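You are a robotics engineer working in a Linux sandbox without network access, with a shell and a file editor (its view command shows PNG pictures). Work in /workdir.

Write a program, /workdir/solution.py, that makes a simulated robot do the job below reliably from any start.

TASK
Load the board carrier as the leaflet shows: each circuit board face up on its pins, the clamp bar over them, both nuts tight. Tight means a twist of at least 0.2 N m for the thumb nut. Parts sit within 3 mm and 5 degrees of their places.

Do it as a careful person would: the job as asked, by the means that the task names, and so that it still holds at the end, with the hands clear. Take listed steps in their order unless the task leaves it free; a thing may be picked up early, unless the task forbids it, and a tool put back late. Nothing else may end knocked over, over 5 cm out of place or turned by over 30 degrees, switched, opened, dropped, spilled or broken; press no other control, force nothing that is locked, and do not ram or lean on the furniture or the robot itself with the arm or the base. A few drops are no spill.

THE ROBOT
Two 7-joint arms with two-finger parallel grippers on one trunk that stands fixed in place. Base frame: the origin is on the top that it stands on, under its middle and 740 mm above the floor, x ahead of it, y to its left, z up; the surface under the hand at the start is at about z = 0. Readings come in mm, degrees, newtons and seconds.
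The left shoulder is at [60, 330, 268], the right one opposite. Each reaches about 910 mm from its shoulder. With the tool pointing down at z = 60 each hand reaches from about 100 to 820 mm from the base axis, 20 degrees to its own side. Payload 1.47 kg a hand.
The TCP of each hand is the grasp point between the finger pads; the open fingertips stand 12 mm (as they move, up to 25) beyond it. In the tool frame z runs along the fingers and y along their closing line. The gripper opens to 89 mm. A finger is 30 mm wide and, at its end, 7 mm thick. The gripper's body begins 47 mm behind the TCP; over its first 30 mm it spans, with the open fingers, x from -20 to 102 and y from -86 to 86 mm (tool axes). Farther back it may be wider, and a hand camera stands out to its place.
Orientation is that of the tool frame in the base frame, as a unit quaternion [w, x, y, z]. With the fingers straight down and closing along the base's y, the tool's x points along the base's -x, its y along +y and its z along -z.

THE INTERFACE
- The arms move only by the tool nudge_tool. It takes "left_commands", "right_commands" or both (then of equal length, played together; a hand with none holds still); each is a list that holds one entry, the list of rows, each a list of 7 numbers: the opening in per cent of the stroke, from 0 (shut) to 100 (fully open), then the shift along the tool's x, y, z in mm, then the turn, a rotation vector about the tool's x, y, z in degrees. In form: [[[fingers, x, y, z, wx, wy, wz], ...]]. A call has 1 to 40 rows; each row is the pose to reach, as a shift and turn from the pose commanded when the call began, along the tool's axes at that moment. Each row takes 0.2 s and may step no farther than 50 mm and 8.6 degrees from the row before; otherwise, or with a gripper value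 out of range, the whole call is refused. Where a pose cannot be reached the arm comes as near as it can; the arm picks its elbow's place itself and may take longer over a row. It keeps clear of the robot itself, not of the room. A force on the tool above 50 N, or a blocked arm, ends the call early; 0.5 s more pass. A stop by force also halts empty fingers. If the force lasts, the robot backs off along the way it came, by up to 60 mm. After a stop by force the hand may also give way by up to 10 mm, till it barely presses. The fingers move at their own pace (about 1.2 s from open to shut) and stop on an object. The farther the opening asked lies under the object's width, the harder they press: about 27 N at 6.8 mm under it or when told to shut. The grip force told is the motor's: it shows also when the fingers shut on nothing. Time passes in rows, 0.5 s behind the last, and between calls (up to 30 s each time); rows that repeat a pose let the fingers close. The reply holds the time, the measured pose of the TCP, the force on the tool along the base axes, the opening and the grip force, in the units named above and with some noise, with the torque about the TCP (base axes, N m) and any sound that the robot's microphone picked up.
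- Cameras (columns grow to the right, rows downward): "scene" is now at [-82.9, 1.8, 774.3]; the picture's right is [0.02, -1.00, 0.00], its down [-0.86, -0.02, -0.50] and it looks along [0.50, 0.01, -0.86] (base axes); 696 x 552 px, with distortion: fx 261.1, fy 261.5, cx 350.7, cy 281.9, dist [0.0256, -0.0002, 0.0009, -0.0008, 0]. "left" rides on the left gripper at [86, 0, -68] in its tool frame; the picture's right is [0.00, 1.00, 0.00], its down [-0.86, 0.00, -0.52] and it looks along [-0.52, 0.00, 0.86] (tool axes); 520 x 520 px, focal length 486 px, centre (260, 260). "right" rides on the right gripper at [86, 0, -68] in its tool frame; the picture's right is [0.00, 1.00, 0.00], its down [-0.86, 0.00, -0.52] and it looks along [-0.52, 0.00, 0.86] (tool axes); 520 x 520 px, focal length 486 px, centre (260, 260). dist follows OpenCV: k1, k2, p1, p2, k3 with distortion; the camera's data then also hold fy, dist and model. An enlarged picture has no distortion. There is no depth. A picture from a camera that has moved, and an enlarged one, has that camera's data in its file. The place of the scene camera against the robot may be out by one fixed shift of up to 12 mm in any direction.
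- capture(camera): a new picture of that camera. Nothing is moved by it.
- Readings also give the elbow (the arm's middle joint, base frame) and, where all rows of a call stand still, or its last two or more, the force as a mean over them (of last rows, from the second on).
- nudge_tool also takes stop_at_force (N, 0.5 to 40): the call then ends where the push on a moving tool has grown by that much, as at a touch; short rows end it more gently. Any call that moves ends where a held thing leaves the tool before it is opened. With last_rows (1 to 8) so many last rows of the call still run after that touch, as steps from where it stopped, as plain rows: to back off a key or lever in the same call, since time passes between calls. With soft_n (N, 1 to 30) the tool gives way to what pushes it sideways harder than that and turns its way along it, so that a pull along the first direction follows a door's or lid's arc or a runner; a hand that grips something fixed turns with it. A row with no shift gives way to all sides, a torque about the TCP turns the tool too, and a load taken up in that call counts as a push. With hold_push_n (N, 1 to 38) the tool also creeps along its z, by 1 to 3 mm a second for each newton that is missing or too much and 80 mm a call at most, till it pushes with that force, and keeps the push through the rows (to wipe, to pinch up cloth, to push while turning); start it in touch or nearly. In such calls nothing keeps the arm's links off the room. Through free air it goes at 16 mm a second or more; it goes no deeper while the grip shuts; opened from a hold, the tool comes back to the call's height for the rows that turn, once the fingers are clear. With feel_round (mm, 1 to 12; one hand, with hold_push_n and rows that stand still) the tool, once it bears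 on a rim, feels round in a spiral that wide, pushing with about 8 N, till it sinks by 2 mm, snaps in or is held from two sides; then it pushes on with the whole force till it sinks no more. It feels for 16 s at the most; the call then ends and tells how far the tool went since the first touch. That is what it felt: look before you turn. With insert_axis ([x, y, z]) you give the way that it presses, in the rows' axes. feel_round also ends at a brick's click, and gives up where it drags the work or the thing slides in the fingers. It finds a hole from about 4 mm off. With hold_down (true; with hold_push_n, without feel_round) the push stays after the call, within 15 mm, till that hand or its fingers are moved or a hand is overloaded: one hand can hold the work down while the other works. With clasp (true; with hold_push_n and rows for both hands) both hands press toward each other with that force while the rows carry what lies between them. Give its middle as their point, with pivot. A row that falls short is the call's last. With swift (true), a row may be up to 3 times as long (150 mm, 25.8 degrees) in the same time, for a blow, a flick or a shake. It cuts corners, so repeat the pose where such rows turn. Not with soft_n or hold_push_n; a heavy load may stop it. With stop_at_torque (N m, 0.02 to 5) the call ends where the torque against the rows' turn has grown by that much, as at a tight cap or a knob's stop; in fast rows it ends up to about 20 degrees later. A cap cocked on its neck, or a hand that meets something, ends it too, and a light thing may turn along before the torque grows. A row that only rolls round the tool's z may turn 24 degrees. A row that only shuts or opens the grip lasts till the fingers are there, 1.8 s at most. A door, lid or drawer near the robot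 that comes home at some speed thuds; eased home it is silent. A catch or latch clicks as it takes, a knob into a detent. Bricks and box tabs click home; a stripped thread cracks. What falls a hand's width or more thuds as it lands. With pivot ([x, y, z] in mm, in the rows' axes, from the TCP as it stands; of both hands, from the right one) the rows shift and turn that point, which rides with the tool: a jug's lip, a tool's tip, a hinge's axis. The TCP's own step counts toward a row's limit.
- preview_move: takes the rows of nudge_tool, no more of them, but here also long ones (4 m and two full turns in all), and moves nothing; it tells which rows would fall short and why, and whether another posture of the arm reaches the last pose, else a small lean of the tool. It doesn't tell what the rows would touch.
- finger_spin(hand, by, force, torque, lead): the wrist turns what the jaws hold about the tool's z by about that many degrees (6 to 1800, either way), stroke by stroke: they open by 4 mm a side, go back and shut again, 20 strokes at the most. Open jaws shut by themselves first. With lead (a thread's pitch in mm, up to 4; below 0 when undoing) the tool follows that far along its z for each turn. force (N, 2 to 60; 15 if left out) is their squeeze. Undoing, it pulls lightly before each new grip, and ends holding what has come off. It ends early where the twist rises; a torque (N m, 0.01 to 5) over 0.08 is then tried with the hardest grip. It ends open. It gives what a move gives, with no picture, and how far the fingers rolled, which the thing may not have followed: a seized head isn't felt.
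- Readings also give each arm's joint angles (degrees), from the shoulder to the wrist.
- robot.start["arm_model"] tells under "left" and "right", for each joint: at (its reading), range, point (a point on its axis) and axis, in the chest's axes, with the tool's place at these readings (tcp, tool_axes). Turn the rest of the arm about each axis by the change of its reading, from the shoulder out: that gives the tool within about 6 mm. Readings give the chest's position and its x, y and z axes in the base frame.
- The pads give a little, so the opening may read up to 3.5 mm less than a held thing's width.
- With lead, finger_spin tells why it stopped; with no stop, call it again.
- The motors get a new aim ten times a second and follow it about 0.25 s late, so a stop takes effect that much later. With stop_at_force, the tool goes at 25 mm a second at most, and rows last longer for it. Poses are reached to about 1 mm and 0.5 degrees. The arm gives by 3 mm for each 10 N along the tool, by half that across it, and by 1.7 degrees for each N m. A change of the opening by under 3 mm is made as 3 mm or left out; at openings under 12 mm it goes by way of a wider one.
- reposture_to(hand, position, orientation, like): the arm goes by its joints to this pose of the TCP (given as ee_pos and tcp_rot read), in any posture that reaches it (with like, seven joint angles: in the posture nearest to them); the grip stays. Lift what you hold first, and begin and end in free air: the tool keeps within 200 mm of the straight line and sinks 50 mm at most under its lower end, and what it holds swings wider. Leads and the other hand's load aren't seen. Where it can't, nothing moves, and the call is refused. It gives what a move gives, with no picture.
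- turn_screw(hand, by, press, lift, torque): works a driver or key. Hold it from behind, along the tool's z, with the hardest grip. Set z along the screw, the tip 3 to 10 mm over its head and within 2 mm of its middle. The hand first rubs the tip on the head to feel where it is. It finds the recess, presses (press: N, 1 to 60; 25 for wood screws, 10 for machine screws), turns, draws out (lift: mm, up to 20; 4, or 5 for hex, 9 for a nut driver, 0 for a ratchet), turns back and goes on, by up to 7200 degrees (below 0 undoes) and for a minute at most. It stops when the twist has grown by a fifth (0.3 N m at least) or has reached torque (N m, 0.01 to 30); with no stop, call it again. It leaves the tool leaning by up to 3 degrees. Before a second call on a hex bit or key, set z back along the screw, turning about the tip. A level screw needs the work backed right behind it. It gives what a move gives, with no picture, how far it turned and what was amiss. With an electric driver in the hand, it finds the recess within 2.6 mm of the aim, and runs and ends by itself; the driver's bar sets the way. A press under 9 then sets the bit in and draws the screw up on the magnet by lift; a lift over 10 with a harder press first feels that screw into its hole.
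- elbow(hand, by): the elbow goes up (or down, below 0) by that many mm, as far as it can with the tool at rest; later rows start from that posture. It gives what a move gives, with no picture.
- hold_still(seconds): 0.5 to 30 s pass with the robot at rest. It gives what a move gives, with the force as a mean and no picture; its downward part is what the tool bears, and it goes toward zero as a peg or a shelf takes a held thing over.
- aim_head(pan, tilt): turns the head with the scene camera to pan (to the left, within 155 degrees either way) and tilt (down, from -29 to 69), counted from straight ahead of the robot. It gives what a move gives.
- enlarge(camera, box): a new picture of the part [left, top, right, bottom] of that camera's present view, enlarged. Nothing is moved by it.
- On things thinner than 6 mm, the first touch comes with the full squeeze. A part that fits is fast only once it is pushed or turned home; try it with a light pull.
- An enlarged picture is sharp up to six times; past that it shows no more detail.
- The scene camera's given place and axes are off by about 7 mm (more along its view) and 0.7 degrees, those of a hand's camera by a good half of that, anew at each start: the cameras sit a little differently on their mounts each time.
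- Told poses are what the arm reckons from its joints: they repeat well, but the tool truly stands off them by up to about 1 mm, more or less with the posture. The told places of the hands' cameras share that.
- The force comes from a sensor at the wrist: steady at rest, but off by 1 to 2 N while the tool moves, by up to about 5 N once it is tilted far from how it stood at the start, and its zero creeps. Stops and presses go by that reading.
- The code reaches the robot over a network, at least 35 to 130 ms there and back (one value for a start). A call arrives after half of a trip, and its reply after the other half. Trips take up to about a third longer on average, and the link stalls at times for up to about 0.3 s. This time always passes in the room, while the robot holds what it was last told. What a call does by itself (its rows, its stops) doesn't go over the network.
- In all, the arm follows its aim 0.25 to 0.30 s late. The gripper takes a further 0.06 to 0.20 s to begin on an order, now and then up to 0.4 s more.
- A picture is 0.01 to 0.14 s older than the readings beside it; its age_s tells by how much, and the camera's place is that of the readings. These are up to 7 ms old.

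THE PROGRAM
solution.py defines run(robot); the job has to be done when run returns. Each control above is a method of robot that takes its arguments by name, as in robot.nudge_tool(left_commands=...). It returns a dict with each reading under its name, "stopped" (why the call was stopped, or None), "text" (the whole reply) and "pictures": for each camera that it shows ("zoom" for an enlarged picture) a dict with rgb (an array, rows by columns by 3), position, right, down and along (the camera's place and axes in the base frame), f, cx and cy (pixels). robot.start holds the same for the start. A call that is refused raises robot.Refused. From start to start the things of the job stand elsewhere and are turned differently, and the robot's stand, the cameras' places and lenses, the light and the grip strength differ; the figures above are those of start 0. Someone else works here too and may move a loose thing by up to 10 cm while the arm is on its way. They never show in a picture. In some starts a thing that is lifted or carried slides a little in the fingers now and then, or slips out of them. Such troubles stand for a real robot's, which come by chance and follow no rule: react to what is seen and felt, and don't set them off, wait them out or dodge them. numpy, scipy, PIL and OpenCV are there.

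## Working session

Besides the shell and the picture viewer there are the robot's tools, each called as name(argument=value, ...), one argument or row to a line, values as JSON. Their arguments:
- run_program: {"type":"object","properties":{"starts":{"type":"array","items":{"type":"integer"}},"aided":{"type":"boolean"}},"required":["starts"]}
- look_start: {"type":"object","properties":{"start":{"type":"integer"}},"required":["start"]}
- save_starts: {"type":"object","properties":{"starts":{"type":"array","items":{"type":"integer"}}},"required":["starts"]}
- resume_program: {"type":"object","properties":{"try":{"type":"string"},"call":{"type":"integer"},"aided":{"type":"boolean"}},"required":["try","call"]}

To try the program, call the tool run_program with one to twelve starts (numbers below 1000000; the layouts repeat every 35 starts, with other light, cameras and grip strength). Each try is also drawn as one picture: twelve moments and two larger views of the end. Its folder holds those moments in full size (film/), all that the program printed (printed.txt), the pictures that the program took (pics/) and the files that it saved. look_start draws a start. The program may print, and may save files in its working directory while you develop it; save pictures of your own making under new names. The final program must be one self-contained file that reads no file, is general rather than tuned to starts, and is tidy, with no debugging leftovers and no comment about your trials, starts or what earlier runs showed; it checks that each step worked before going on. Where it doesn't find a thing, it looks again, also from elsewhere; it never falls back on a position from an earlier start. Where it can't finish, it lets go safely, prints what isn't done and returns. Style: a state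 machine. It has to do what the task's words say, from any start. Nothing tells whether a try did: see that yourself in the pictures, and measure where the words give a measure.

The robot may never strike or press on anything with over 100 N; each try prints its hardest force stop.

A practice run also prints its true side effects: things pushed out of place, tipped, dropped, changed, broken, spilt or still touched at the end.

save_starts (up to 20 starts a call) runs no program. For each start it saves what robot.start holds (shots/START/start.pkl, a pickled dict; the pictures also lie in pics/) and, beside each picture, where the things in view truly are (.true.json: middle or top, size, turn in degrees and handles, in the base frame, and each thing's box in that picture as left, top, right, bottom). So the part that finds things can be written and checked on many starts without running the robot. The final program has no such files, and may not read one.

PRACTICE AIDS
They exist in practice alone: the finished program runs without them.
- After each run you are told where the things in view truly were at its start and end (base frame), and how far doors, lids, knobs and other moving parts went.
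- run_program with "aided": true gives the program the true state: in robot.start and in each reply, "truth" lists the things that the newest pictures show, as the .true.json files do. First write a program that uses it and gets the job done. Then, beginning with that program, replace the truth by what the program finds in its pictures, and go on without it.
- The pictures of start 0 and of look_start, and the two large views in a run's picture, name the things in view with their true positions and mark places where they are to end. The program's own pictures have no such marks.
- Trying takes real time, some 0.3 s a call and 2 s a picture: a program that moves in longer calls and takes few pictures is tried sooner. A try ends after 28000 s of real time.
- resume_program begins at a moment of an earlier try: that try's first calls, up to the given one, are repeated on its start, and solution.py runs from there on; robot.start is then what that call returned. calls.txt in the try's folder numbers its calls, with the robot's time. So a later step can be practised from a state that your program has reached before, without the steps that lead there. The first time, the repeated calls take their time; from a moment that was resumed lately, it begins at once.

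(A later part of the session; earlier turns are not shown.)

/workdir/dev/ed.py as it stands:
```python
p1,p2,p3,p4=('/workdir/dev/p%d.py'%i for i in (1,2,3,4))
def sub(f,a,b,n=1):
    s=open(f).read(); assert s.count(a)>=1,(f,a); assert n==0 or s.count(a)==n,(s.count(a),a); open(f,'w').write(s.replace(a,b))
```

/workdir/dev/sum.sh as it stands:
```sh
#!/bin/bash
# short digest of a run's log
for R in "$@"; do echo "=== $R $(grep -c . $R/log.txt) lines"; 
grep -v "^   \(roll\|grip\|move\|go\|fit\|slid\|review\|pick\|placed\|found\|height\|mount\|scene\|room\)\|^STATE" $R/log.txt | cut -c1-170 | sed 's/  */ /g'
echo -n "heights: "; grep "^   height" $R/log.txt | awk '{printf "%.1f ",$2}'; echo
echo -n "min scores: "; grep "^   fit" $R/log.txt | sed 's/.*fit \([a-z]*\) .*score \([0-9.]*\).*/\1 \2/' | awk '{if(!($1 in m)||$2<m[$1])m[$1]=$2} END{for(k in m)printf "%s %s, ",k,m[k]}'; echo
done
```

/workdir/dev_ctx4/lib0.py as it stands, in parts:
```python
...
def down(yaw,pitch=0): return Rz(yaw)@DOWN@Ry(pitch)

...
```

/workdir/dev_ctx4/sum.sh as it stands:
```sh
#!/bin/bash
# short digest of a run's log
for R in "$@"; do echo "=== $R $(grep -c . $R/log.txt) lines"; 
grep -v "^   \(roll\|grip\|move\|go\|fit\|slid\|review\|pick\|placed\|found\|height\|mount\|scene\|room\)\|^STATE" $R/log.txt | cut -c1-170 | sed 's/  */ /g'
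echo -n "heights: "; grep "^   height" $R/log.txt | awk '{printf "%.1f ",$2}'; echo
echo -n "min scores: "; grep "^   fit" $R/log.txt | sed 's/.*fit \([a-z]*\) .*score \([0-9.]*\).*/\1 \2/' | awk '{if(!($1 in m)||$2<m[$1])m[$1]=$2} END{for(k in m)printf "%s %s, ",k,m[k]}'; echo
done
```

run_program(
  starts=[72,75,78,80,88,90,92,101,104,77,85,91],
)

```text
start 72: the program ran to its end; ended at 876 s after 587 calls; force stops 0; side effects: none; picture: runs/024_start72/film.png
truly, at the start (base frame, mm): board carrier middle [292.0, -9.0, 20.0], turned -92.0 degrees; narrow circuit board middle [332.0, 302.0, 16.0], turned -90.0 degrees; large circuit board middle [186.0, -331.0, 16.0], turned -59.0 degrees; small circuit board middle [236.0, 302.0, 16.0], turned -90.0 degrees; square circuit board middle [332.0, 218.0, 16.0], turned -90.0 degrees; square circuit board middle [269.0, -282.0, 16.0], turned 121.0 degrees; narrow circuit board middle [229.0, -403.0, 16.0], turned 121.0 degrees; large circuit board middle [236.0, 218.0, 16.0], turned 90.0 degrees; small circuit board middle [312.0, -354.0, 16.0], turned 121.0 degrees; clamp bar middle [472.0, -97.0, 6.0], turned 89.0 degrees; thumb nut middle [348.0, 413.0, 9.0], turned 153.0 degrees; thumb nut middle [441.0, -294.0, 9.0], turned 113.0 degrees; board rest middle [249.0, -343.0, 8.0], turned -59.0 degrees; leaflet middle [615.0, -39.0, 133.0], turned -91.0 degrees; board rest middle [284.0, 260.0, 8.0], turned -90.0 degrees
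truly, at the end (base frame, mm): board carrier middle [292.0, -9.0, 20.0], turned -92.0 degrees; narrow circuit board middle [340.0, 98.0, 22.0], turned -92.0 degrees; large circuit board middle [338.0, 28.0, 22.0], turned -92.0 degrees; small circuit board middle [324.0, -42.0, 22.0], turned -92.0 degrees; square circuit board middle [322.0, -112.0, 22.0], turned -92.0 degrees; square circuit board middle [263.0, 92.0, 22.0], turned 88.0 degrees; narrow circuit board middle [249.0, 23.0, 22.0], turned 88.0 degrees; large circuit board middle [247.0, -47.0, 22.0], turned 88.0 degrees; small circuit board middle [256.0, -117.0, 22.0], turned 88.0 degrees; clamp bar middle [293.0, -9.0, 29.0], turned 88.0 degrees; thumb nut middle [297.0, 137.0, 44.0], turned -161.0 degrees; thumb nut middle [288.0, -155.0, 43.0], turned 163.0 degrees
verify: the first nut isn't in its seat
approach: the first nut isn't where it was
The carrier is loaded.

start 75: the program ran to its end; ended at 392 s after 197 calls; force stops 0; side effects: none; picture: runs/024_start75/film.png
truly, at the start (base frame, mm): board carrier middle [212.0, 84.0, 20.0], turned 88.0 degrees; narrow circuit board middle [486.0, 409.0, 16.0], turned -99.0 degrees; large circuit board middle [320.0, -187.0, 16.0], turned -82.0 degrees; small circuit board middle [392.0, 423.0, 16.0], turned -99.0 degrees; square circuit board middle [474.0, 326.0, 16.0], turned -99.0 degrees; square circuit board middle [416.0, -173.0, 16.0], turned 98.0 degrees; narrow circuit board middle [332.0, -270.0, 16.0], turned 98.0 degrees; large circuit board middle [379.0, 340.0, 16.0], turned 81.0 degrees; small circuit board middle [427.0, -256.0, 16.0], turned 98.0 degrees; clamp bar middle [420.0, 81.0, 6.0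], turned -114.0 degrees; thumb nut middle [158.0, 346.0, 9.0], turned -32.0 degrees; thumb nut middle [228.0, -154.0, 9.0], turned 15.0 degrees; board rest middle [433.0, 374.0, 8.0], turned -99.0 degrees; board rest middle [374.0, -221.0, 8.0], turned -82.0 degrees; leaflet middle [625.0, 45.0, 133.0], turned -87.0 degrees
truly, at the end (base frame, mm): board carrier middle [212.0, 84.0, 20.0], turned 88.0 degrees; narrow circuit board middle [165.0, -24.0, 22.0], turned 88.0 degrees; large circuit board middle [144.0, -1.0, 22.0], turned 74.0 degrees; small circuit board middle [392.0, 423.0, 16.0], turned -99.0 degrees; square circuit board middle [474.0, 326.0, 16.0], turned -99.0 degrees; square circuit board middle [416.0, -173.0, 16.0], turned 98.0 degrees; narrow circuit board middle [332.0, -270.0, 16.0], turned 98.0 degrees; large circuit board middle [379.0, 340.0, 16.0], turned 81.0 degrees; small circuit board middle [427.0, -256.0, 16.0], turned 98.0 degrees; clamp bar middle [420.0, 81.0, 6.0], turned -114.0 degrees; thumb nut middle [158.0, 346.0, 9.0], turned -32.0 degrees; thumb nut middle [228.0, -154.0, 9.0], turned 15.0 degrees
carry: the left arm was stopped: stopped (left hand): the held thing left the tool; the commanded pose is now the measured one
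grasp: the fingers can't get down beside the large board on pad 2
grasp: the fingers can't get down beside the large board on pad 2
grasp: the fingers can't get down beside the large board on pad 2
grasp: the fingers can't get down beside the large board on pad 2
grasp: the fingers can't get down beside the large board on pad 2
grasp: the fingers can't get down beside the large board on pad 2
grasp: the fingers can't get down beside the large board on pad 2
Not done: the large board on pad 2 isn't in place; the small board on pad 3 isn't in place; the square board on pad 4 isn't in place; the square board on pad 5 isn't in place; the narrow board on pad 6 isn't in place; the large board on pad 7 isn't in place; the small board on pad 8 isn't in place; the clamp bar isn't in place; the first nut isn't in place; the second nut isn't in place

start 78: the program ran to its end; ended at 666 s after 412 calls; force stops 0; side effects: none; picture: runs/024_start78/film.png
truly, at the start (base frame, mm): board carrier middle [285.0, 35.0, 20.0], turned -97.0 degrees; narrow circuit board middle [308.0, 400.0, 16.0], turned -87.0 degrees; large circuit board middle [211.0, -215.0, 16.0], turned -92.0 degrees; small circuit board middle [212.0, 395.0, 16.0], turned -87.0 degrees; square circuit board middle [312.0, 317.0, 16.0], turned -87.0 degrees; square circuit board middle [307.0, -219.0, 16.0], turned 88.0 degrees; narrow circuit board middle [208.0, -299.0, 16.0], turned 88.0 degrees; large circuit board middle [217.0, 311.0, 16.0], turned 93.0 degrees; small circuit board middle [304.0, -303.0, 16.0], turned 88.0 degrees; clamp bar middle [431.0, 64.0, 6.0], turned -88.0 degrees; thumb nut middle [492.0, 301.0, 9.0], turned 147.0 degrees; thumb nut middle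 [431.0, -185.0, 9.0], turned 1.0 degrees; leaflet middle [586.0, 12.0, 133.0], turned -87.0 degrees; board rest middle [257.0, -259.0, 8.0], turned -92.0 degrees; board rest middle [262.0, 356.0, 8.0], turned -87.0 degrees
truly, at the end (base frame, mm): board carrier middle [285.0, 35.0, 20.0], turned -97.0 degrees; narrow circuit board middle [342.0, 139.0, 22.0], turned -97.0 degrees; large circuit board middle [333.0, 69.0, 22.0], turned -97.0 degrees; small circuit board middle [315.0, 1.0, 22.0], turned -97.0 degrees; square circuit board middle [307.0, -69.0, 22.0], turned -97.0 degrees; square circuit board middle [264.0, 140.0, 22.0], turned 83.0 degrees; narrow circuit board middle [245.0, 71.0, 22.0], turned 83.0 degrees; large circuit board middle [237.0, 2.0, 22.0], turned 83.0 degrees; small circuit board middle [240.0, -69.0, 22.0], turned 83.0 degrees; clamp bar middle [285.0, 35.0, 29.0], turned -97.0 degrees; thumb nut middle [302.0, 180.0, 43.0], turned -167.0 degrees; thumb nut middle [268.0, -110.0, 43.0], turned 59.0 degrees
The carrier is loaded.

start 80: the program ran to its end; ended at 1369 s after 787 calls; force stops 0; side effects: none; picture: runs/024_start80/film.png
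truly, at the start (base frame, mm): board carrier middle [272.0, 141.0, 20.0], turned -3.0 degrees; narrow circuit board middle [362.0, 507.0, 16.0], turned -89.0 degrees; large circuit board middle [195.0, -75.0, 16.0], turned -108.0 degrees; square circuit board middle [364.0, 423.0, 16.0], turned -89.0 degrees; square circuit board middle [287.0, -104.0, 16.0], turned 72.0 degrees; narrow circuit board middle [170.0, -155.0, 16.0], turned 72.0 degrees; small circuit board middle [261.0, -184.0, 16.0], turned 72.0 degrees; clamp bar middle [490.0, 176.0, 6.0], turned -91.0 degrees; thumb nut middle [312.0, 327.0, 9.0], turned -113.0 degrees; thumb nut middle [460.0, -52.0, 9.0], turned 143.0 degrees; leaflet middle [634.0, 203.0, 133.0], turned -87.0 degrees; board rest middle [315.0, 463.0, 8.0], turned -89.0 degrees; board rest middle [228.0, -130.0, 8.0], turned -108.0 degrees
truly, at the end (base frame, mm): board carrier middle [272.0, 141.0, 20.0], turned -3.0 degrees; narrow circuit board middle [165.0, 191.0, 22.0], turned -3.0 degrees; large circuit board middle [235.0, 187.0, 22.0], turned -3.0 degrees; small circuit board middle [305.0, 172.0, 22.0], turned -3.0 degrees; square circuit board middle [374.0, 168.0, 22.0], turned -3.0 degrees; square circuit board middle [169.0, 114.0, 22.0], turned 177.0 degrees; narrow circuit board middle [238.0, 99.0, 22.0], turned 177.0 degrees; large circuit board middle [308.0, 95.0, 22.0], turned 177.0 degrees; small circuit board middle [379.0, 101.0, 22.0], turned 177.0 degrees; clamp bar middle [271.0, 141.0, 29.0], turned 177.0 degrees; thumb nut middle [312.0, 327.0, 9.0], turned -113.0 degrees; thumb nut middle [460.0, -52.0, 9.0], turned 143.0 degrees; leaflet middle [634.0, 203.0, 133.0], turned -87.0 degrees
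verify: the clamp bar isn't in its seat
hunt: the square board on pad 4 isn't seen anywhere
hunt: the square board on pad 4 isn't seen anywhere
hunt: the square board on pad 4 isn't seen anywhere
hunt: the square board on pad 4 isn't seen anywhere
hunt: the square board on pad 4 isn't seen anywhere
hunt: the square board on pad 4 isn't seen anywhere
Not done: the square board on pad 4 isn't in place; the clamp bar isn't in place; the first nut isn't in place; the second nut isn't in place

start 88: the program ran to its end; ended at 699 s after 423 calls; force stops 0; side effects: none; picture: runs/024_start88/film.png
truly, at the start (base frame, mm): board carrier middle [367.0, 111.0, 20.0], turned 80.0 degrees; narrow circuit board middle [331.0, 445.0, 16.0], turned -116.0 degrees; large circuit board middle [312.0, -129.0, 16.0], turned -94.0 degrees; small circuit board middle [245.0, 487.0, 16.0], turned -116.0 degrees; square circuit board middle [295.0, 370.0, 16.0], turned -116.0 degrees; square circuit board middle [408.0, -135.0, 16.0], turned 86.0 degrees; narrow circuit board middle [307.0, -213.0, 16.0], turned 86.0 degrees; large circuit board middle [208.0, 412.0, 16.0], turned 64.0 degrees; small circuit board middle [403.0, -219.0, 16.0], turned 86.0 degrees; clamp bar middle [185.0, 127.0, 6.0], turned -100.0 degrees; thumb nut middle [518.0, 43.0, 9.0], turned -92.0 degrees; thumb nut middle [508.0, -179.0, 9.0], turned -144.0 degrees; board rest middle [357.0, -174.0, 8.0], turned -94.0 degrees; board rest middle [270.0, 429.0, 8.0], turned -116.0 degrees; leaflet middle [663.0, 134.0, 133.0], turned -89.0 degrees
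truly, at the end (base frame, mm): board carrier middle [367.0, 111.0, 20.0], turned 80.0 degrees; narrow circuit board middle [304.0, 12.0, 22.0], turned 80.0 degrees; large circuit board middle [316.0, 81.0, 22.0], turned 80.0 degrees; small circuit board middle [340.0, 147.0, 22.0], turned 80.0 degrees; square circuit board middle [352.0, 216.0, 22.0], turned 80.0 degrees; square circuit board middle [381.0, 5.0, 22.0], turned -100.0 degrees; narrow circuit board middle [404.0, 73.0, 22.0], turned -100.0 degrees; large circuit board middle [417.0, 141.0, 22.0], turned -100.0 degrees; small circuit board middle [418.0, 212.0, 22.0], turned -100.0 degrees; clamp bar middle [366.0, 111.0, 29.0], turned -100.0 degrees; thumb nut middle [393.0, 255.0, 43.0], turned -47.0 degrees; thumb nut middle [341.0, -33.0, 44.0], turned -26.0 degrees; leaflet middle [663.0, 134.0, 133.0], turned -89.0 degrees
The carrier is loaded.

start 90: the program ran to its end; ended at 1182 s after 815 calls; force stops 0; side effects: none; picture: runs/024_start90/film.png
truly, at the start (base frame, mm): board carrier middle [320.0, -24.0, 20.0], turned -90.0 degrees; narrow circuit board middle [274.0, 338.0, 16.0], turned -72.0 degrees; large circuit board middle [209.0, -308.0, 16.0], turned -87.0 degrees; small circuit board middle [183.0, 308.0, 16.0], turned -72.0 degrees; square circuit board middle [300.0, 258.0, 16.0], turned -72.0 degrees; square circuit board middle [304.0, -303.0, 16.0], turned 93.0 degrees; narrow circuit board middle [213.0, -392.0, 16.0], turned 93.0 degrees; large circuit board middle [209.0, 228.0, 16.0], turned 108.0 degrees; small circuit board middle [309.0, -387.0, 16.0], turned 93.0 degrees; clamp bar middle [484.0, -34.0, 6.0], turned -99.0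 degrees; thumb nut middle [437.0, 305.0, 9.0], turned 62.0 degrees; thumb nut middle [442.0, -381.0, 9.0], turned -41.0 degrees; leaflet middle [651.0, -21.0, 133.0], turned -94.0 degrees; board rest middle [259.0, -347.0, 8.0], turned -87.0 degrees; board rest middle [241.0, 283.0, 8.0], turned -72.0 degrees
truly, at the end (base frame, mm): board carrier middle [319.0, -25.0, 20.0], turned -90.0 degrees; narrow circuit board middle [363.0, 84.0, 22.0], turned -90.0 degrees; large circuit board middle [363.0, 15.0, 22.0], turned -90.0 degrees; small circuit board middle [353.0, -55.0, 22.0], turned -90.0 degrees; square circuit board middle [353.0, -126.0, 22.0], turned -90.0 degrees; square circuit board middle [286.0, 76.0, 22.0], turned 90.0 degrees; narrow circuit board middle [275.0, 6.0, 22.0], turned 90.0 degrees; large circuit board middle [276.0, -64.0, 22.0], turned 90.0 degrees; small circuit board middle [287.0, -134.0, 22.0], turned 90.0 degrees; clamp bar middle [320.0, -25.0, 29.0], turned -90.0 degrees; thumb nut middle [318.0, 121.0, 43.0], turned 117.0 degrees; thumb nut middle [320.0, -171.0, 43.0], turned 25.0 degrees
The carrier is loaded.

start 92: the program ran to its end; ended at 1536 s after 1041 calls; force stops 0; side effects: none; picture: runs/024_start92/film.png
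truly, at the start (base frame, mm): board carrier middle [246.0, -35.0, 20.0], turned 143.0 degrees; narrow circuit board middle [409.0, 287.0, 16.0], turned -90.0 degrees; large circuit board middle [245.0, -286.0, 16.0], turned -96.0 degrees; small circuit board middle [313.0, 287.0, 16.0], turned -90.0 degrees; square circuit board middle [409.0, 203.0, 16.0], turned -90.0 degrees; square circuit board middle [340.0, -296.0, 16.0], turned 84.0 degrees; narrow circuit board middle [236.0, -370.0, 16.0], turned 84.0 degrees; large circuit board middle [313.0, 203.0, 16.0], turned 90.0 degrees; small circuit board middle [332.0, -379.0, 16.0], turned 84.0 degrees; clamp bar middle [465.0, -31.0, 6.0], turned -88.0 degrees; thumb nut middle [353.0, 393.0, 9.0], turned 180.0 degrees; thumb nut middle [516.0, -248.0, 9.0], turned -174.0 degrees; board rest middle [288.0, -333.0, 8.0], turned -96.0 degrees; leaflet middle [630.0, 56.0, 133.0], turned -96.0 degrees; board rest middle [361.0, 245.0, 8.0], turned -90.0 degrees
truly, at the end (base frame, mm): board carrier middle [245.0, -35.0, 20.0], turned 142.0 degrees; narrow circuit board middle [304.0, -137.0, 22.0], turned 142.0 degrees; large circuit board middle [249.0, -94.0, 22.0], turned 142.0 degrees; small circuit board middle [200.0, -42.0, 22.0], turned 143.0 degrees; square circuit board middle [145.0, 0.0, 22.0], turned 142.0 degrees; square circuit board middle [345.0, -71.0, 22.0], turned -38.0 degrees; narrow circuit board middle [296.0, -19.0, 22.0], turned -38.0 degrees; large circuit board middle [241.0, 23.0, 22.0], turned -38.0 degrees; small circuit board middle [179.0, 57.0, 22.0], turned -38.0 degrees; clamp bar middle [245.0, -35.0, 29.0], turned -38.0 degrees; thumb nut middle [129.0, 54.0, 43.0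], turned 95.0 degrees; thumb nut middle [360.0, -124.0, 44.0], turned -43.0 degrees
wind: the first nut doesn't get tight
wind: the first nut doesn't get tight
wind: the first nut doesn't get tight
Not done: the first nut isn't tight

start 101: the program ran to its end; ended at 708 s after 426 calls; force stops 0; side effects: none; picture: runs/024_start101/film.png
truly, at the start (base frame, mm): board carrier middle [217.0, 63.0, 20.0], turned -89.0 degrees; narrow circuit board middle [345.0, 392.0, 16.0], turned -126.0 degrees; large circuit board middle [246.0, -188.0, 16.0], turned -105.0 degrees; small circuit board middle [267.0, 448.0, 16.0], turned -126.0 degrees; square circuit board middle [296.0, 324.0, 16.0], turned -126.0 degrees; square circuit board middle [339.0, -212.0, 16.0], turned 75.0 degrees; narrow circuit board middle [225.0, -269.0, 16.0], turned 75.0 degrees; large circuit board middle [218.0, 380.0, 16.0], turned 54.0 degrees; small circuit board middle [318.0, -293.0, 16.0], turned 75.0 degrees; clamp bar middle [426.0, 75.0, 6.0], turned -90.0 degrees; thumb nut middle [365.0, 228.0, 9.0], turned 101.0 degrees; thumb nut middle [440.0, -201.0, 9.0], turned -126.0 degrees; leaflet middle [580.0, 90.0, 133.0], turned -97.0 degrees; board rest middle [282.0, 386.0, 8.0], turned -126.0 degrees; board rest middle [282.0, -240.0, 8.0], turned -105.0 degrees
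truly, at the end (base frame, mm): board carrier middle [217.0, 63.0, 20.0], turned -89.0 degrees; narrow circuit board middle [258.0, 173.0, 22.0], turned -89.0 degrees; large circuit board middle [260.0, 103.0, 22.0], turned -89.0 degrees; small circuit board middle [251.0, 32.0, 22.0], turned -89.0 degrees; square circuit board middle [252.0, -37.0, 22.0], turned -89.0 degrees; square circuit board middle [182.0, 163.0, 22.0], turned 91.0 degrees; narrow circuit board middle [172.0, 93.0, 22.0], turned 91.0 degrees; large circuit board middle [174.0, 23.0, 22.0], turned 91.0 degrees; small circuit board middle [186.0, -47.0, 22.0], turned 91.0 degrees; clamp bar middle [217.0, 63.0, 29.0], turned -89.0 degrees; thumb nut middle [214.0, 209.0, 44.0], turned -126.0 degrees; thumb nut middle [220.0, -83.0, 43.0], turned -33.0 degrees; leaflet middle [580.0, 90.0, 133.0], turned -97.0 degrees
The carrier is loaded.

start 104: the program ran to its end; ended at 635 s after 377 calls; force stops 0; side effects: none; picture: runs/024_start104/film.png
truly, at the start (base frame, mm): board carrier middle [258.0, 120.0, 20.0], turned -100.0 degrees; narrow circuit board middle [335.0, 489.0, 16.0], turned -74.0 degrees; large circuit board middle [236.0, -118.0, 16.0], turned -90.0 degrees; square circuit board middle [358.0, 409.0, 16.0], turned -74.0 degrees; square circuit board middle [332.0, -118.0, 16.0], turned 90.0 degrees; narrow circuit board middle [236.0, -202.0, 16.0], turned 90.0 degrees; large circuit board middle [266.0, 382.0, 16.0], turned 106.0 degrees; small circuit board middle [332.0, -202.0, 16.0], turned 90.0 degrees; clamp bar middle [418.0, 66.0, 6.0], turned -90.0 degrees; thumb nut middle [484.0, 355.0, 9.0], turned 46.0 degrees; thumb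 nut middle [417.0, -273.0, 9.0], turned -75.0 degrees; leaflet middle [577.0, 3.0, 133.0], turned -95.0 degrees; board rest middle [300.0, 436.0, 8.0], turned -74.0 degrees; board rest middle [284.0, -160.0, 8.0], turned -90.0 degrees
truly, at the end (base frame, mm): board carrier middle [258.0, 120.0, 20.0], turned -100.0 degrees; narrow circuit board middle [320.0, 220.0, 22.0], turned -100.0 degrees; large circuit board middle [308.0, 151.0, 22.0], turned -100.0 degrees; small circuit board middle [285.0, 84.0, 22.0], turned -100.0 degrees; square circuit board middle [273.0, 15.0, 22.0], turned -100.0 degrees; square circuit board middle [243.0, 225.0, 22.0], turned 80.0 degrees; narrow circuit board middle [220.0, 158.0, 22.0], turned 80.0 degrees; large circuit board middle [208.0, 89.0, 22.0], turned 80.0 degrees; small circuit board middle [207.0, 19.0, 22.0], turned 80.0 degrees; clamp bar middle [258.0, 120.0, 29.0], turned -100.0 degrees; thumb nut middle [283.0, 264.0, 43.0], turned 147.0 degrees; thumb nut middle [232.0, -24.0, 43.0], turned 8.0 degrees
The carrier is loaded.

start 77: the program ran to its end; ended at 777 s after 469 calls; force stops 0; side effects: none; picture: runs/024_start77/film.png
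truly, at the start (base frame, mm): board carrier middle [257.0, 97.0, 20.0], turned 153.0 degrees; narrow circuit board middle [382.0, 402.0, 16.0], turned -90.0 degrees; large circuit board middle [259.0, -200.0, 16.0], turned -70.0 degrees; small circuit board middle [286.0, 402.0, 16.0], turned -90.0 degrees; square circuit board middle [382.0, 318.0, 16.0], turned -90.0 degrees; square circuit board middle [349.0, -167.0, 16.0], turned 110.0 degrees; narrow circuit board middle [287.0, -279.0, 16.0], turned 110.0 degrees; large circuit board middle [286.0, 318.0, 16.0], turned 90.0 degrees; small circuit board middle [378.0, -246.0, 16.0], turned 110.0 degrees; clamp bar middle [490.0, 94.0, 6.0], turned -86.0 degrees; thumb nut middle [538.0, 372.0, 9.0], turned 33.0 degrees; thumb nut middle [534.0, -221.0, 9.0], turned -178.0 degrees; board rest middle [334.0, 360.0, 8.0], turned -90.0 degrees; board rest middle [318.0, -223.0, 8.0], turned -70.0 degrees; leaflet middle [650.0, 76.0, 133.0], turned -84.0 degrees
truly, at the end (base frame, mm): board carrier middle [257.0, 96.0, 20.0], turned 153.0 degrees; narrow circuit board middle [333.0, 7.0, 22.0], turned 153.0 degrees; large circuit board middle [271.0, 39.0, 22.0], turned 153.0 degrees; small circuit board middle [215.0, 81.0, 22.0], turned 153.0 degrees; square circuit board middle [152.0, 113.0, 22.0], turned 153.0 degrees; square circuit board middle [362.0, 79.0, 22.0], turned -27.0 degrees; narrow circuit board middle [304.0, 121.0, 22.0], turned -27.0 degrees; large circuit board middle [242.0, 153.0, 22.0], turned -27.0 degrees; small circuit board middle [175.0, 176.0, 22.0], turned -27.0 degrees; clamp bar middle [256.0, 96.0, 29.0], turned -27.0 degrees; thumb nut middle [127.0, 163.0, 43.0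], turned 106.0 degrees; thumb nut middle [387.0, 29.0, 43.0], turned -59.0 degrees
The carrier is loaded.

start 85: the program ran to its end; ended at 682 s after 400 calls; force stops 0; side effects: none; picture: runs/024_start85/film.png
truly, at the start (base frame, mm): board carrier middle [248.0, -21.0, 20.0], turned 55.0 degrees; narrow circuit board middle [341.0, 347.0, 16.0], turned -84.0 degrees; large circuit board middle [321.0, -268.0, 16.0], turned -94.0 degrees; small circuit board middle [245.0, 337.0, 16.0], turned -84.0 degrees; square circuit board middle [349.0, 263.0, 16.0], turned -84.0 degrees; square circuit board middle [417.0, -274.0, 16.0], turned 86.0 degrees; narrow circuit board middle [316.0, -352.0, 16.0], turned 86.0 degrees; large circuit board middle [254.0, 254.0, 16.0], turned 96.0 degrees; small circuit board middle [412.0, -358.0, 16.0], turned 86.0 degrees; clamp bar middle [457.0, -21.0, 6.0], turned -90.0 degrees; thumb nut middle [522.0, -64.0, 9.0], turned -180.0 degrees; thumb nut middle [526.0, -304.0, 9.0], turned -41.0 degrees; board rest middle [297.0, 300.0, 8.0], turned -84.0 degrees; board rest middle [367.0, -313.0, 8.0], turned -94.0 degrees; leaflet middle [658.0, -19.0, 133.0], turned -88.0 degrees
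truly, at the end (base frame, mm): board carrier middle [248.0, -21.0, 20.0], turned 55.0 degrees; narrow circuit board middle [149.0, -85.0, 22.0], turned 55.0 degrees; large circuit board middle [190.0, -28.0, 22.0], turned 55.0 degrees; small circuit board middle [238.0, 24.0, 22.0], turned 55.0 degrees; square circuit board middle [279.0, 81.0, 22.0], turned 55.0 degrees; square circuit board middle [217.0, -122.0, 22.0], turned -125.0 degrees; narrow circuit board middle [266.0, -71.0, 22.0], turned -125.0 degrees; large circuit board middle [306.0, -14.0, 22.0], turned -125.0 degrees; small circuit board middle [337.0, 50.0, 22.0], turned -125.0 degrees; clamp bar middle [247.0, -21.0, 29.0], turned -125.0 degrees; thumb nut middle [332.0, 99.0, 44.0], turned -107.0 degrees; thumb nut middle [164.0, -140.0, 43.0], turned 61.0 degrees
The carrier is loaded.

start 91: the program ran to its end; ended at 309 s after 157 calls; force stops 0; side effects: none; picture: runs/024_start91/film.png
truly, at the start (base frame, mm): board carrier middle [257.0, -68.0, 20.0], turned 76.0 degrees; narrow circuit board middle [332.0, 268.0, 16.0], turned -100.0 degrees; large circuit board middle [236.0, -340.0, 16.0], turned -78.0 degrees; small circuit board middle [237.0, 285.0, 16.0], turned -100.0 degrees; square circuit board middle [317.0, 186.0, 16.0], turned -100.0 degrees; square circuit board middle [330.0, -320.0, 16.0], turned 102.0 degrees; large circuit board middle [223.0, 202.0, 16.0], turned 80.0 degrees; small circuit board middle [348.0, -402.0, 16.0], turned 102.0 degrees; clamp bar middle [430.0, -8.0, 6.0], turned -86.0 degrees; thumb nut middle [550.0, 205.0, 9.0], turned -59.0 degrees; thumb nut middle [451.0, -359.0, 9.0], turned -148.0 degrees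; leaflet middle [605.0, -75.0, 133.0], turned -90.0 degrees; board rest middle [277.0, 235.0, 8.0], turned -100.0 degrees; board rest middle [292.0, -371.0, 8.0], turned -78.0 degrees
truly, at the end (base frame, mm): board carrier middle [257.0, -68.0, 20.0], turned 76.0 degrees; narrow circuit board middle [187.0, -163.0, 22.0], turned 76.0 degrees; large circuit board middle [222.0, -248.0, 7.0], turned 128.0 degrees; small circuit board middle [237.0, 285.0, 16.0], turned -100.0 degrees; square circuit board middle [317.0, 186.0, 16.0], turned -100.0 degrees; square circuit board middle [330.0, -320.0, 16.0], turned 102.0 degrees; narrow circuit board middle [254.0, -422.0, 16.0], turned 102.0 degrees; large circuit board middle [223.0, 202.0, 16.0], turned 80.0 degrees; small circuit board middle [348.0, -402.0, 16.0], turned 102.0 degrees; clamp bar middle [430.0, -8.0, 6.0], turned -86.0 degrees; thumb nut middle [550.0, 205.0, 9.0], turned -59.0 degrees; thumb nut middle [451.0, -359.0, 9.0], turned -148.0 degrees; leaflet middle [605.0, -75.0, 133.0], turned -90.0 degrees
carry: the left arm was stopped: stopped (left hand): the held thing left the tool; the commanded pose is now the measured one
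grasp: the large board on pad 2 isn't between the fingers
grasp: the fingers can't get down beside the large board on pad 2
grasp: the left hand fell short: None
recover: the left hand fell short: None
grasp: the left hand fell short: None
recover: the left hand fell short: None
grasp: the fingers can't get down beside the large board on pad 2
Not done: the large board on pad 2 isn't in place; the small board on pad 3 isn't in place; the square board on pad 4 isn't in place; the square board on pad 5 isn't in place; the narrow board on pad 6 isn't in place; the large board on pad 7 isn't in place; the small board on pad 8 isn't in place; the clamp bar isn't in place; the first nut isn't in place; the second nut isn't in place
```

```bash
cd /workdir
dev/sum.sh runs/024* | cut -c1-200 | grep -v "torque grew"
```

```text
=== runs/024_start101 593 lines
 wound 2136.2970765869954 0.19
 wound 620.3010784114581 0.47
 wound 18.0 0.44
The carrier is loaded.
heights: 0.5 0.7 0.2 0.4 0.7 0.0 -0.0 -0.5 0.8 5.6 6.6 
min scores: square 1.00, small 0.99, narrow 1.00, nut 0.77, placed 0.75, between 0.73, large 1.00, carrier 0.78, held 0.80, bar 1.00, 
=== runs/024_start104 545 lines
 wound 2114.80268082071 0.13
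 wound 634.3572213554949 0.5
 wound 12.0 0.46
The carrier is loaded.
heights: 0.8 0.3 5.1 0.5 0.4 3.3 0.3 -0.5 0.5 5.7 6.3 
min scores: square 1.00, small 1.00, narrow 1.00, nut 0.78, placed 0.77, between 0.75, large 0.99, carrier 0.78, held 0.81, bar 1.00, 
=== runs/024_start72 788 lines
 refused [-55.8 -32.9 58.4 160.4 12.3 62.8 134.2] [ -6.82 32.08 55.63 118.38 -5.22 61.02 -126. ] 0 reposture_to was refused: it found no way there; nothin
 refused [-55.8 -32.9 58.4 160.4 12.3 62.8 134.2] [ -6.82 32.08 55.63 118.38 -5.22 61.02 -126. ] 15 reposture_to was refused: it found no way there; nothi
 refused [-55.8 -32.9 58.4 160.4 12.3 62.8 134.2] [ -6.82 32.08 55.63 118.38 -5.22 61.02 -126. ] 35 reposture_to was refused: it found no way there; nothi
 refused [-55.8 -32.9 58.4 160.4 12.3 62.8 134.2] [ -6.82 32.08 55.63 118.38 -5.22 61.02 -126. ] 70 reposture_to was refused: it found no way there; nothi
verify: the first nut isn't in its seat
approach: the first nut isn't where it was
 wound 2151.47756157974 0.13
 wound 955.8314166402033 0.44
 wound 630.0 0.47000000000000003
 wound 6.0 0.44
The carrier is loaded.
heights: 0.6 5.0 0.4 5.9 1.1 0.5 0.5 0.2 4.6 5.8 -0.1 7.9 2.3 5.6 6.8 
min scores: square 0.93, small 0.93, narrow 1.00, nut 0.32, placed 0.75, between 0.73, large 0.99, carrier 0.86, held 0.77, bar 1.00, 
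=== runs/024_start75 273 lines
 TEXT reposture_to ['stopped (left hand): the held thing left the tool; the commanded pose is now the measured one']
carry: the left arm was stopped: stopped (left hand): the held thing left the tool; the commanded pose is now the measured one
grasp: the fingers can't get down beside the large board on pad 2
grasp: the fingers can't get down beside the large board on pad 2
grasp: the fingers can't get down beside the large board on pad 2
grasp: the fingers can't get down beside the large board on pad 2
grasp: the fingers can't get down beside the large board on pad 2
grasp: the fingers can't get down beside the large board on pad 2
grasp: the fingers can't get down beside the large board on pad 2
Not done: the large board on pad 2 isn't in place; the small board on pad 3 isn't in place; the square board on pad 4 isn't in place; the square board on pad 5 isn't in p
heights: 0.5 
min scores: narrow 1.00, placed 0.97, between 0.85, large 0.81, carrier 0.98, held 1.00, 
=== runs/024_start77 652 lines
 wound 2131.1746613011765 0.12000000000000001
 wound 548.1665519903613 0.42
 wound 180.0 0.5
 wound 42.0 0.45
The carrier is loaded.
heights: 0.2 0.1 0.1 0.7 0.2 0.1 0.6 0.1 4.7 5.1 0.4 5.8 0.0 5.9 
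min scores: square 0.99, small 0.88, narrow 0.87, nut 0.77, placed 0.78, between 0.75, large 0.98, carrier 0.80, held 0.68, bar 1.00, 
=== runs/024_start78 591 lines
 wound 2131.095210645296 0.19
 wound 649.5913636384732 0.51
 wound 48.0 0.43
 wound 6.0 0.44
The carrier is loaded.
heights: 0.4 0.6 0.6 0.4 5.4 0.1 8.0 -0.0 0.5 0.2 2.8 5.6 5.4 
min scores: square 1.00, small 0.95, narrow 1.00, nut 0.75, placed 0.75, between 0.68, large 1.00, carrier 0.79, held 0.86, bar 1.00, 
=== runs/024_start80 1012 lines
verify: the clamp bar isn't in its seat
hunt: the square board on pad 4 isn't seen anywhere
hunt: the square board on pad 4 isn't seen anywhere
hunt: the square board on pad 4 isn't seen anywhere
hunt: the square board on pad 4 isn't seen anywhere
hunt: the square board on pad 4 isn't seen anywhere
hunt: the square board on pad 4 isn't seen anywhere
Not done: the square board on pad 4 isn't in place; the clamp bar isn't in place; the first nut isn't in place; the second nut isn't in place
heights: 0.0 0.7 0.0 -0.1 0.3 -0.4 0.2 -0.7 2.8 
min scores: square 0.11, small 1.00, narrow 0.97, placed 0.78, between 0.94, large 1.00, carrier 0.62, held 0.87, bar 1.00, 
=== runs/024_start85 573 lines
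 refused [-32.6 -16.9 72.8 132.5 12.9 65.3 105.9] [-13.63 8.82 94.23 140.95 -13.86 40.54 56. ] 0 reposture_to was refused: it found no way there; nothing moved
 refused [-32.6 -16.9 72.8 132.5 12.9 65.3 105.9] [-13.63 8.82 94.23 140.95 -13.86 40.54 56. ] 15 reposture_to was refused: it found no way there; nothing move
 refused [-32.6 -16.9 72.8 132.5 12.9 65.3 105.9] [-13.63 8.82 94.23 140.95 -13.86 40.54 56. ] 35 reposture_to was refused: it found no way there; nothing move
 wound 2129.0244293646065 0.11
 wound 495.3997763216523 0.45
 wound 36.0 0.44
The carrier is loaded.
heights: 0.2 0.1 -0.0 0.7 0.3 0.1 0.4 -0.4 3.6 0.4 0.7 6.3 6.4 
min scores: square 0.97, small 0.97, narrow 1.00, nut 0.77, placed 0.80, between 0.72, large 1.00, carrier 0.78, held 0.77, bar 1.00, 
=== runs/024_start88 600 lines
 wound 2148.9669399678965 0.16
 wound 681.6976833144618 0.42
 wound 228.0 0.44
 wound 42.0 0.6
The carrier is loaded.
heights: 0.2 0.4 0.2 0.3 0.2 0.0 -0.3 0.5 2.8 2.1 5.4 6.0 
min scores: square 1.00, small 1.00, narrow 1.00, nut 0.80, placed 0.82, between 0.68, large 1.00, carrier 0.80, held 0.77, bar 1.00, 
=== runs/024_start90 1079 lines
 wound 2126.638668792591 0.17
 wound 775.0869451761828 0.44
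 wound 402.0 0.42
 wound 180.0 0.47000000000000003
 wound 60.0 0.47
 wound 180.0 0.47000000000000003
 wound 150.0 0.49
 wound 180.0 0.45
 wound 60.0 0.47000000000000003
 wound 138.0 0.42
 wound 108.0 0.44
 wound 180.0 0.44
 wound 18.0 0.44
The carrier is loaded.
heights: 0.5 0.5 8.2 7.8 7.8 -0.0 0.5 0.6 0.3 0.5 5.2 0.1 17.3 2.6 5.6 5.8 
min scores: square 1.00, small 0.94, narrow 1.00, nut 0.77, placed 0.75, between 0.73, large 1.00, carrier 0.81, held 0.85, bar 1.00, 
=== runs/024_start91 221 lines
 TEXT reposture_to ['stopped (left hand): the held thing left the tool; the commanded pose is now the measured one']
carry: the left arm was stopped: stopped (left hand): the held thing left the tool; the commanded pose is now the measured one
grasp: the large board on pad 2 isn't between the fingers
grasp: the fingers can't get down beside the large board on pad 2
grasp: the left hand fell short: None
recover: the left hand fell short: None
grasp: the left hand fell short: None
recover: the left hand fell short: None
grasp: the fingers can't get down beside the large board on pad 2
Not done: the large board on pad 2 isn't in place; the small board on pad 3 isn't in place; the square board on pad 4 isn't in place; the square board on pad 5 isn't in p
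heights: 0.6 
min scores: narrow 1.00, placed 0.98, between 0.93, large 0.90, carrier 0.99, held 1.00, 
=== runs/024_start92 1230 lines
 refused [-45.4 -5.6 88.7 139. -8.1 50.2 -65.1] [ -1.57 16.14 73.92 133.99 -23.19 43.66 -144. ] 0 reposture_to was refused: it found no way there; nothin
 refused [-45.4 -5.6 88.7 139. -8.1 50.2 -65.1] [ -1.57 16.14 73.92 133.99 -23.19 43.66 -144. ] 15 reposture_to was refused: it found no way there; nothi
 refused [-45.4 -5.6 88.7 139. -8.1 50.2 -65.1] [ -1.57 16.14 73.92 133.99 -23.19 43.66 -144. ] 35 reposture_to was refused: it found no way there; nothi
 refused [-45.4 -5.6 88.7 139. -8.1 50.2 -65.1] [ -1.57 16.14 73.92 133.99 -23.19 43.66 -144. ] 70 reposture_to was refused: it found no way there; nothi
 wound 2156.329285706138 0.14
 wound 868.3345065626734 0.049999999999999996
wind: the first nut doesn't get tight
 wound 1080.0 0.060000000000000005
wind: the first nut doesn't get tight
 wound 90.0 0.43
 wound 918.0 0.45999999999999996
 wound 985.0802053516886 -0.05
wind: the first nut doesn't get tight
Not done: the first nut isn't tight
heights: 0.3 0.6 0.6 0.6 1.2 0.0 0.5 -0.5 0.1 5.3 6.0 
min scores: square 1.00, small 1.00, narrow 1.00, nut 0.73, placed 0.77, between 0.73, large 1.00, carrier 0.83, held 0.87, bar 1.00, 
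```

```bash
cd /workdir; for s in 75 91; do n=$(grep -n "left the tool" runs/024_start$s/log.txt | head -1 | cut -d: -f1); sed -n "$((n-8)),$((n+26))p" runs/024_start$s/log.txt | cut -c1-200; done
```

```text
STATE GRASP large board on pad 2 t=101 call 57
   move [ 320.5 -187.5   55.8] err [-0.04  0.18  0.3   0.24 -0.1   0.26] F [ 0.  -0.2  0.1] T [0.03 0.01 0.  ] o 67.7  
   move [ 320.5 -187.5   31.8] err [-0.04  0.48 -0.2   0.24 -0.1   0.26] F [-0.1 -0.4  0.2] T [ 0.05 -0.01  0.  ] o 67.7  
   fit between v018_left [ 320.92 -187.4    16.89] yaw -81.47 tilt 0.11 score 0.95 seen 1.00
   grip 41 -> 49.7 24.4 F [-0.3 -0.2  0.3] 
   move [ 320.5 -187.5   43.8] err [-0.24 -0.02 -0.2   0.24 -0.1   0.26] F [ 0.  -0.4 -0.2] T [ 0.06  0.   -0.01] o 49.7  
   move [ 320.5 -187.5   91.8] err [ 0.26  0.58  0.1   0.24 -0.1   0.15] F [-0.1 -0.2 -0.1] T [ 0.04 -0.01  0.  ] o 49.7  
STATE CARRY large board on pad 2 t=110 call 63
   TEXT reposture_to ['stopped (left hand): the held thing left the tool; the commanded pose is now the measured one']
   go left [136.  47.  98.] q [ 68. -22.   7. 162.   4.  40.  70.] dq 31.9 err [ 21.18  48.3  -16.04  -0.34  -0.65  30.3 ] stopped (left hand): the held thing left the tool; the commanded pose is now 
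carry: the left arm was stopped: stopped (left hand): the held thing left the tool; the commanded pose is now the measured one
STATE RECOVER large board on pad 2 t=114 call 64
   grip 59 -> 58.7 0.1 F [ 0.  -0.3  0.1] 
STATE SURVEY large board on pad 2 t=115 call 65
   go left [492. 253. 478.] q [ 70.   0. -60.  75.   0. 105.   0.] dq 13.0 err [-0.33 -0.68 -0.28 -0.12  0.02 -0.02] 
   fit carrier v021_scene [212.09  83.5   10.95] yaw 88.55 tilt 0.03 score 0.98 seen 1.00
STATE LOCATE large board on pad 2 t=117 call 70
   review narrow board on pad 1 0.8709677419354839 1.0 (np.float64(0.6728644891010276), np.float64(0.07697231846044815))
   found [('nar', 335, -269, 99, 1.0), ('nar', 168, -25, 89, 0.86), ('lar', 378, 342, 82, 1.0), ('sma', 431, -255, 98, 1.0), ('sma', 391, 425, -99, 1.0), ('squ', 418, -172, 98, 1.0), ('squ', 473, 328,
STATE CHOOSE large board on pad 2 t=117 call 70
STATE HUNT large board on pad 2 t=117 call 70
   grip 89.0 -> 88.9 0.1 F [ 0.1  0.2 -0.4] 
   go right [231.  25. 210.] q [ 63. -13.   1. 134.   0.  59.  44.] dq 1.3 err [ 0.03 -0.4   0.21  0.11  0.02 -0.05] 
   move [231.1  25.1 210. ] err [0.49 0.19 0.19 0.11 0.02 0.06] F [-0.4  0.  -0.2] T [ 0.   -0.06  0.  ] o 88.9  
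   fit large v023_right [143.21  -1.25  22.19] yaw 74.13 tilt 19.81 score 0.98 seen 1.00
STATE APPROACH large board on pad 2 t=140 call 74
   pick [(3.3, 'right', 90, 0), (9.1, 'left', 90, 0)]
   grip 68 -> 68.0 0.0 F [-0.1  0.  -0.1] 
   go right [144.  24.  93.] q [ 77.   7.   2. 131.  -4.  62.  96.] dq 2.8 err [ 0.31  0.36 -0.03 -0.2   0.06 -0.03] 
   move [144.2  24.2  92.9] err [ 0.41 -0.3   0.37 -0.2   0.06 -0.03] F [ 0.   0.1 -0.4] T [-0.03  0.    0.  ] o 68.0  
   fit large v024_right [143.44  -0.81  22.55] yaw 74.13 tilt 20.03 score 0.95 seen 1.00
STATE GRASP large board on pad 2 t=146 call 78
   move [143.9  12.6  59.4] err [-0.02 -0.1   0.12  0.01  0.06 -0.11] F [ 0.1 -0.1  0. ] T [0.   0.01 0.  ] o 68.0  
   move [143.6   4.4  36.8] err [ 0.87  5.91 16.37  0.48 -0.02 -0.  ] F [-0.4  0.1  0.4] T [-0.01 -0.02  0.02] o 68.0 stopped in row 5 (right hand): the force on the tool changed by as muc 
   move [143.9  11.7  56.8] err [ 0.21 -0.26  0.12 -0.1   0.08 -0.11] F [-0.2 -0.1  0.2] T [ 0.03 -0.03  0.01] o 68.0  
STATE GRASP large board on pad 2 t=100 call 55
   move [ 234.5 -340.2   55.8] err [ 0.28  0.24  0.3  -0.04  0.34 -0.1 ] F [-0.6 -0.1  0.5] T [ 0.01 -0.09 -0.01] o 68.0  
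   move [ 234.5 -340.2   31.8] err [ 0.08 -0.26  0.   -0.04  0.34 -0.1 ] F [-0.7 -0.2  0.1] T [ 0.01 -0.12 -0.01] o 68.0  
   fit between v018_left [ 234.9  -340.04   17.39] yaw -77.41 tilt 0.33 score 0.98 seen 1.00
   grip 41 -> 50.0 19.8 F [-0.4  0.1  0.8] 
   move [ 234.5 -340.2   43.8] err [-0.32 -0.36 -0.2  -0.    0.   -0.1 ] F [-0.6  0.   0.1] T [ 0.   -0.1  -0.01] o 50.0  
   move [ 234.5 -340.2   91.8] err [ 0.08  0.04  0.   -0.    0.   -0.1 ] F [-0.4  0.1  0.2] T [-0.02 -0.06 -0.01] o 50.0  
STATE CARRY large board on pad 2 t=110 call 61
   TEXT reposture_to ['stopped (left hand): the held thing left the tool; the commanded pose is now the measured one']
   go left [ 233. -103.   97.] q [  66.   10.    2.  128.   -0.   42. -126.] dq 86.2 err [ -37.48 -109.51  -11.51    0.32    0.12  -81.35] stopped (left hand): the held thing left the tool; the comman
carry: the left arm was stopped: stopped (left hand): the held thing left the tool; the commanded pose is now the measured one
STATE RECOVER large board on pad 2 t=114 call 62
   grip 59 -> 59.2 0.1 F [-0.7  0.5 -0.1] 
   move [ 242.7 -218.5  110. ] err [ 0.1  -0.3   0.2  -0.1  -0.06 -0.  ] F [-0.6  0.   0.3] T [ 0.01 -0.09 -0.01] o 59.2  
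STATE SURVEY large board on pad 2 t=116 call 64
   go left [492. 254. 478.] q [ 70.   0. -60.  75.   0. 105.   0.] dq 11.2 err [ 0.78  1.22 -0.03 -0.02 -0.23 -0.02] 
   fit carrier v021_scene [256.47 -68.35  11.09] yaw 75.73 tilt 0.06 score 0.99 seen 1.00
STATE LOCATE large board on pad 2 t=119 call 69
   review narrow board on pad 1 1.0 1.0 (np.float64(0.45919917176466213), np.float64(0.13662674999489693))
   found [('nar', 255, -423, 103, 1.0), ('nar', 189, -164, 76, 1.0), ('lar', 222, 202, 80, 1.0), ('sma', 349, -402, 102, 1.0), ('sma', 236, 285, -100, 1.0), ('sma', 333, -328, 102, 0.82), ('squ', 331,
STATE CHOOSE large board on pad 2 t=119 call 69
STATE HUNT large board on pad 2 t=119 call 69
   grip 89.0 -> 88.8 0.1 F [ 0.1 -0.1  0.1] 
   go right [ 215. -143.  210.] q [ 59. -48.  -8. 158.  -6.  70. -54.] dq 0.3 err [-0.45  0.02  0.3   0.07  0.1  -0.1 ] 
   move [ 215.3 -143.3  210. ] err [ 0.27 -0.12  0.    0.07  0.1  -0.19] F [0.1 0.  0. ] T [0.   0.03 0.  ] o 88.8  
   fit large v023_right [ 222.77 -250.3     7.95] yaw 127.12 tilt 8.92 score 0.94 seen 1.00
STATE APPROACH large board on pad 2 t=140 call 73
   pick [(3.2, 'left', 90, 0)]
   grip 68 -> 68.0 0.1 F [-0.5  0.2  0.2] 
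   go right [ 492. -254.  478.] q [ 70.   0. -60.  75.   0. 105.   0.] dq 7.8 err [ 0.13  0.06  0.28 -0.01  0.12 -0.1 ] 
   go left [427. -29. 285.] q [ 72.  10. -26.  97.  -5.  77.  60.] dq 2.1 err [ 0.52 -0.61 -0.22 -0.17  0.11  0.16] 
   go left [ 221. -262.   82.] q [ 80.  44.  -5.  77.   1.  68. 112.] dq 0.2 err [ 0.25  0.07 -0.14  0.13  0.31  0.03] 
   move [ 221.3 -261.9   82.2] err [ 0.34  0.17  0.35 -0.1   0.24  0.17] F [-0.4  0.1  0.1] T [-0.02 -0.06 -0.01] o 68.0  
   fit large v024_left [ 222.33 -249.25    8.84] yaw 128.25 tilt 8.47 score 0.99 seen 1.00
STATE GRASP large board on pad 2 t=152 call 79
```

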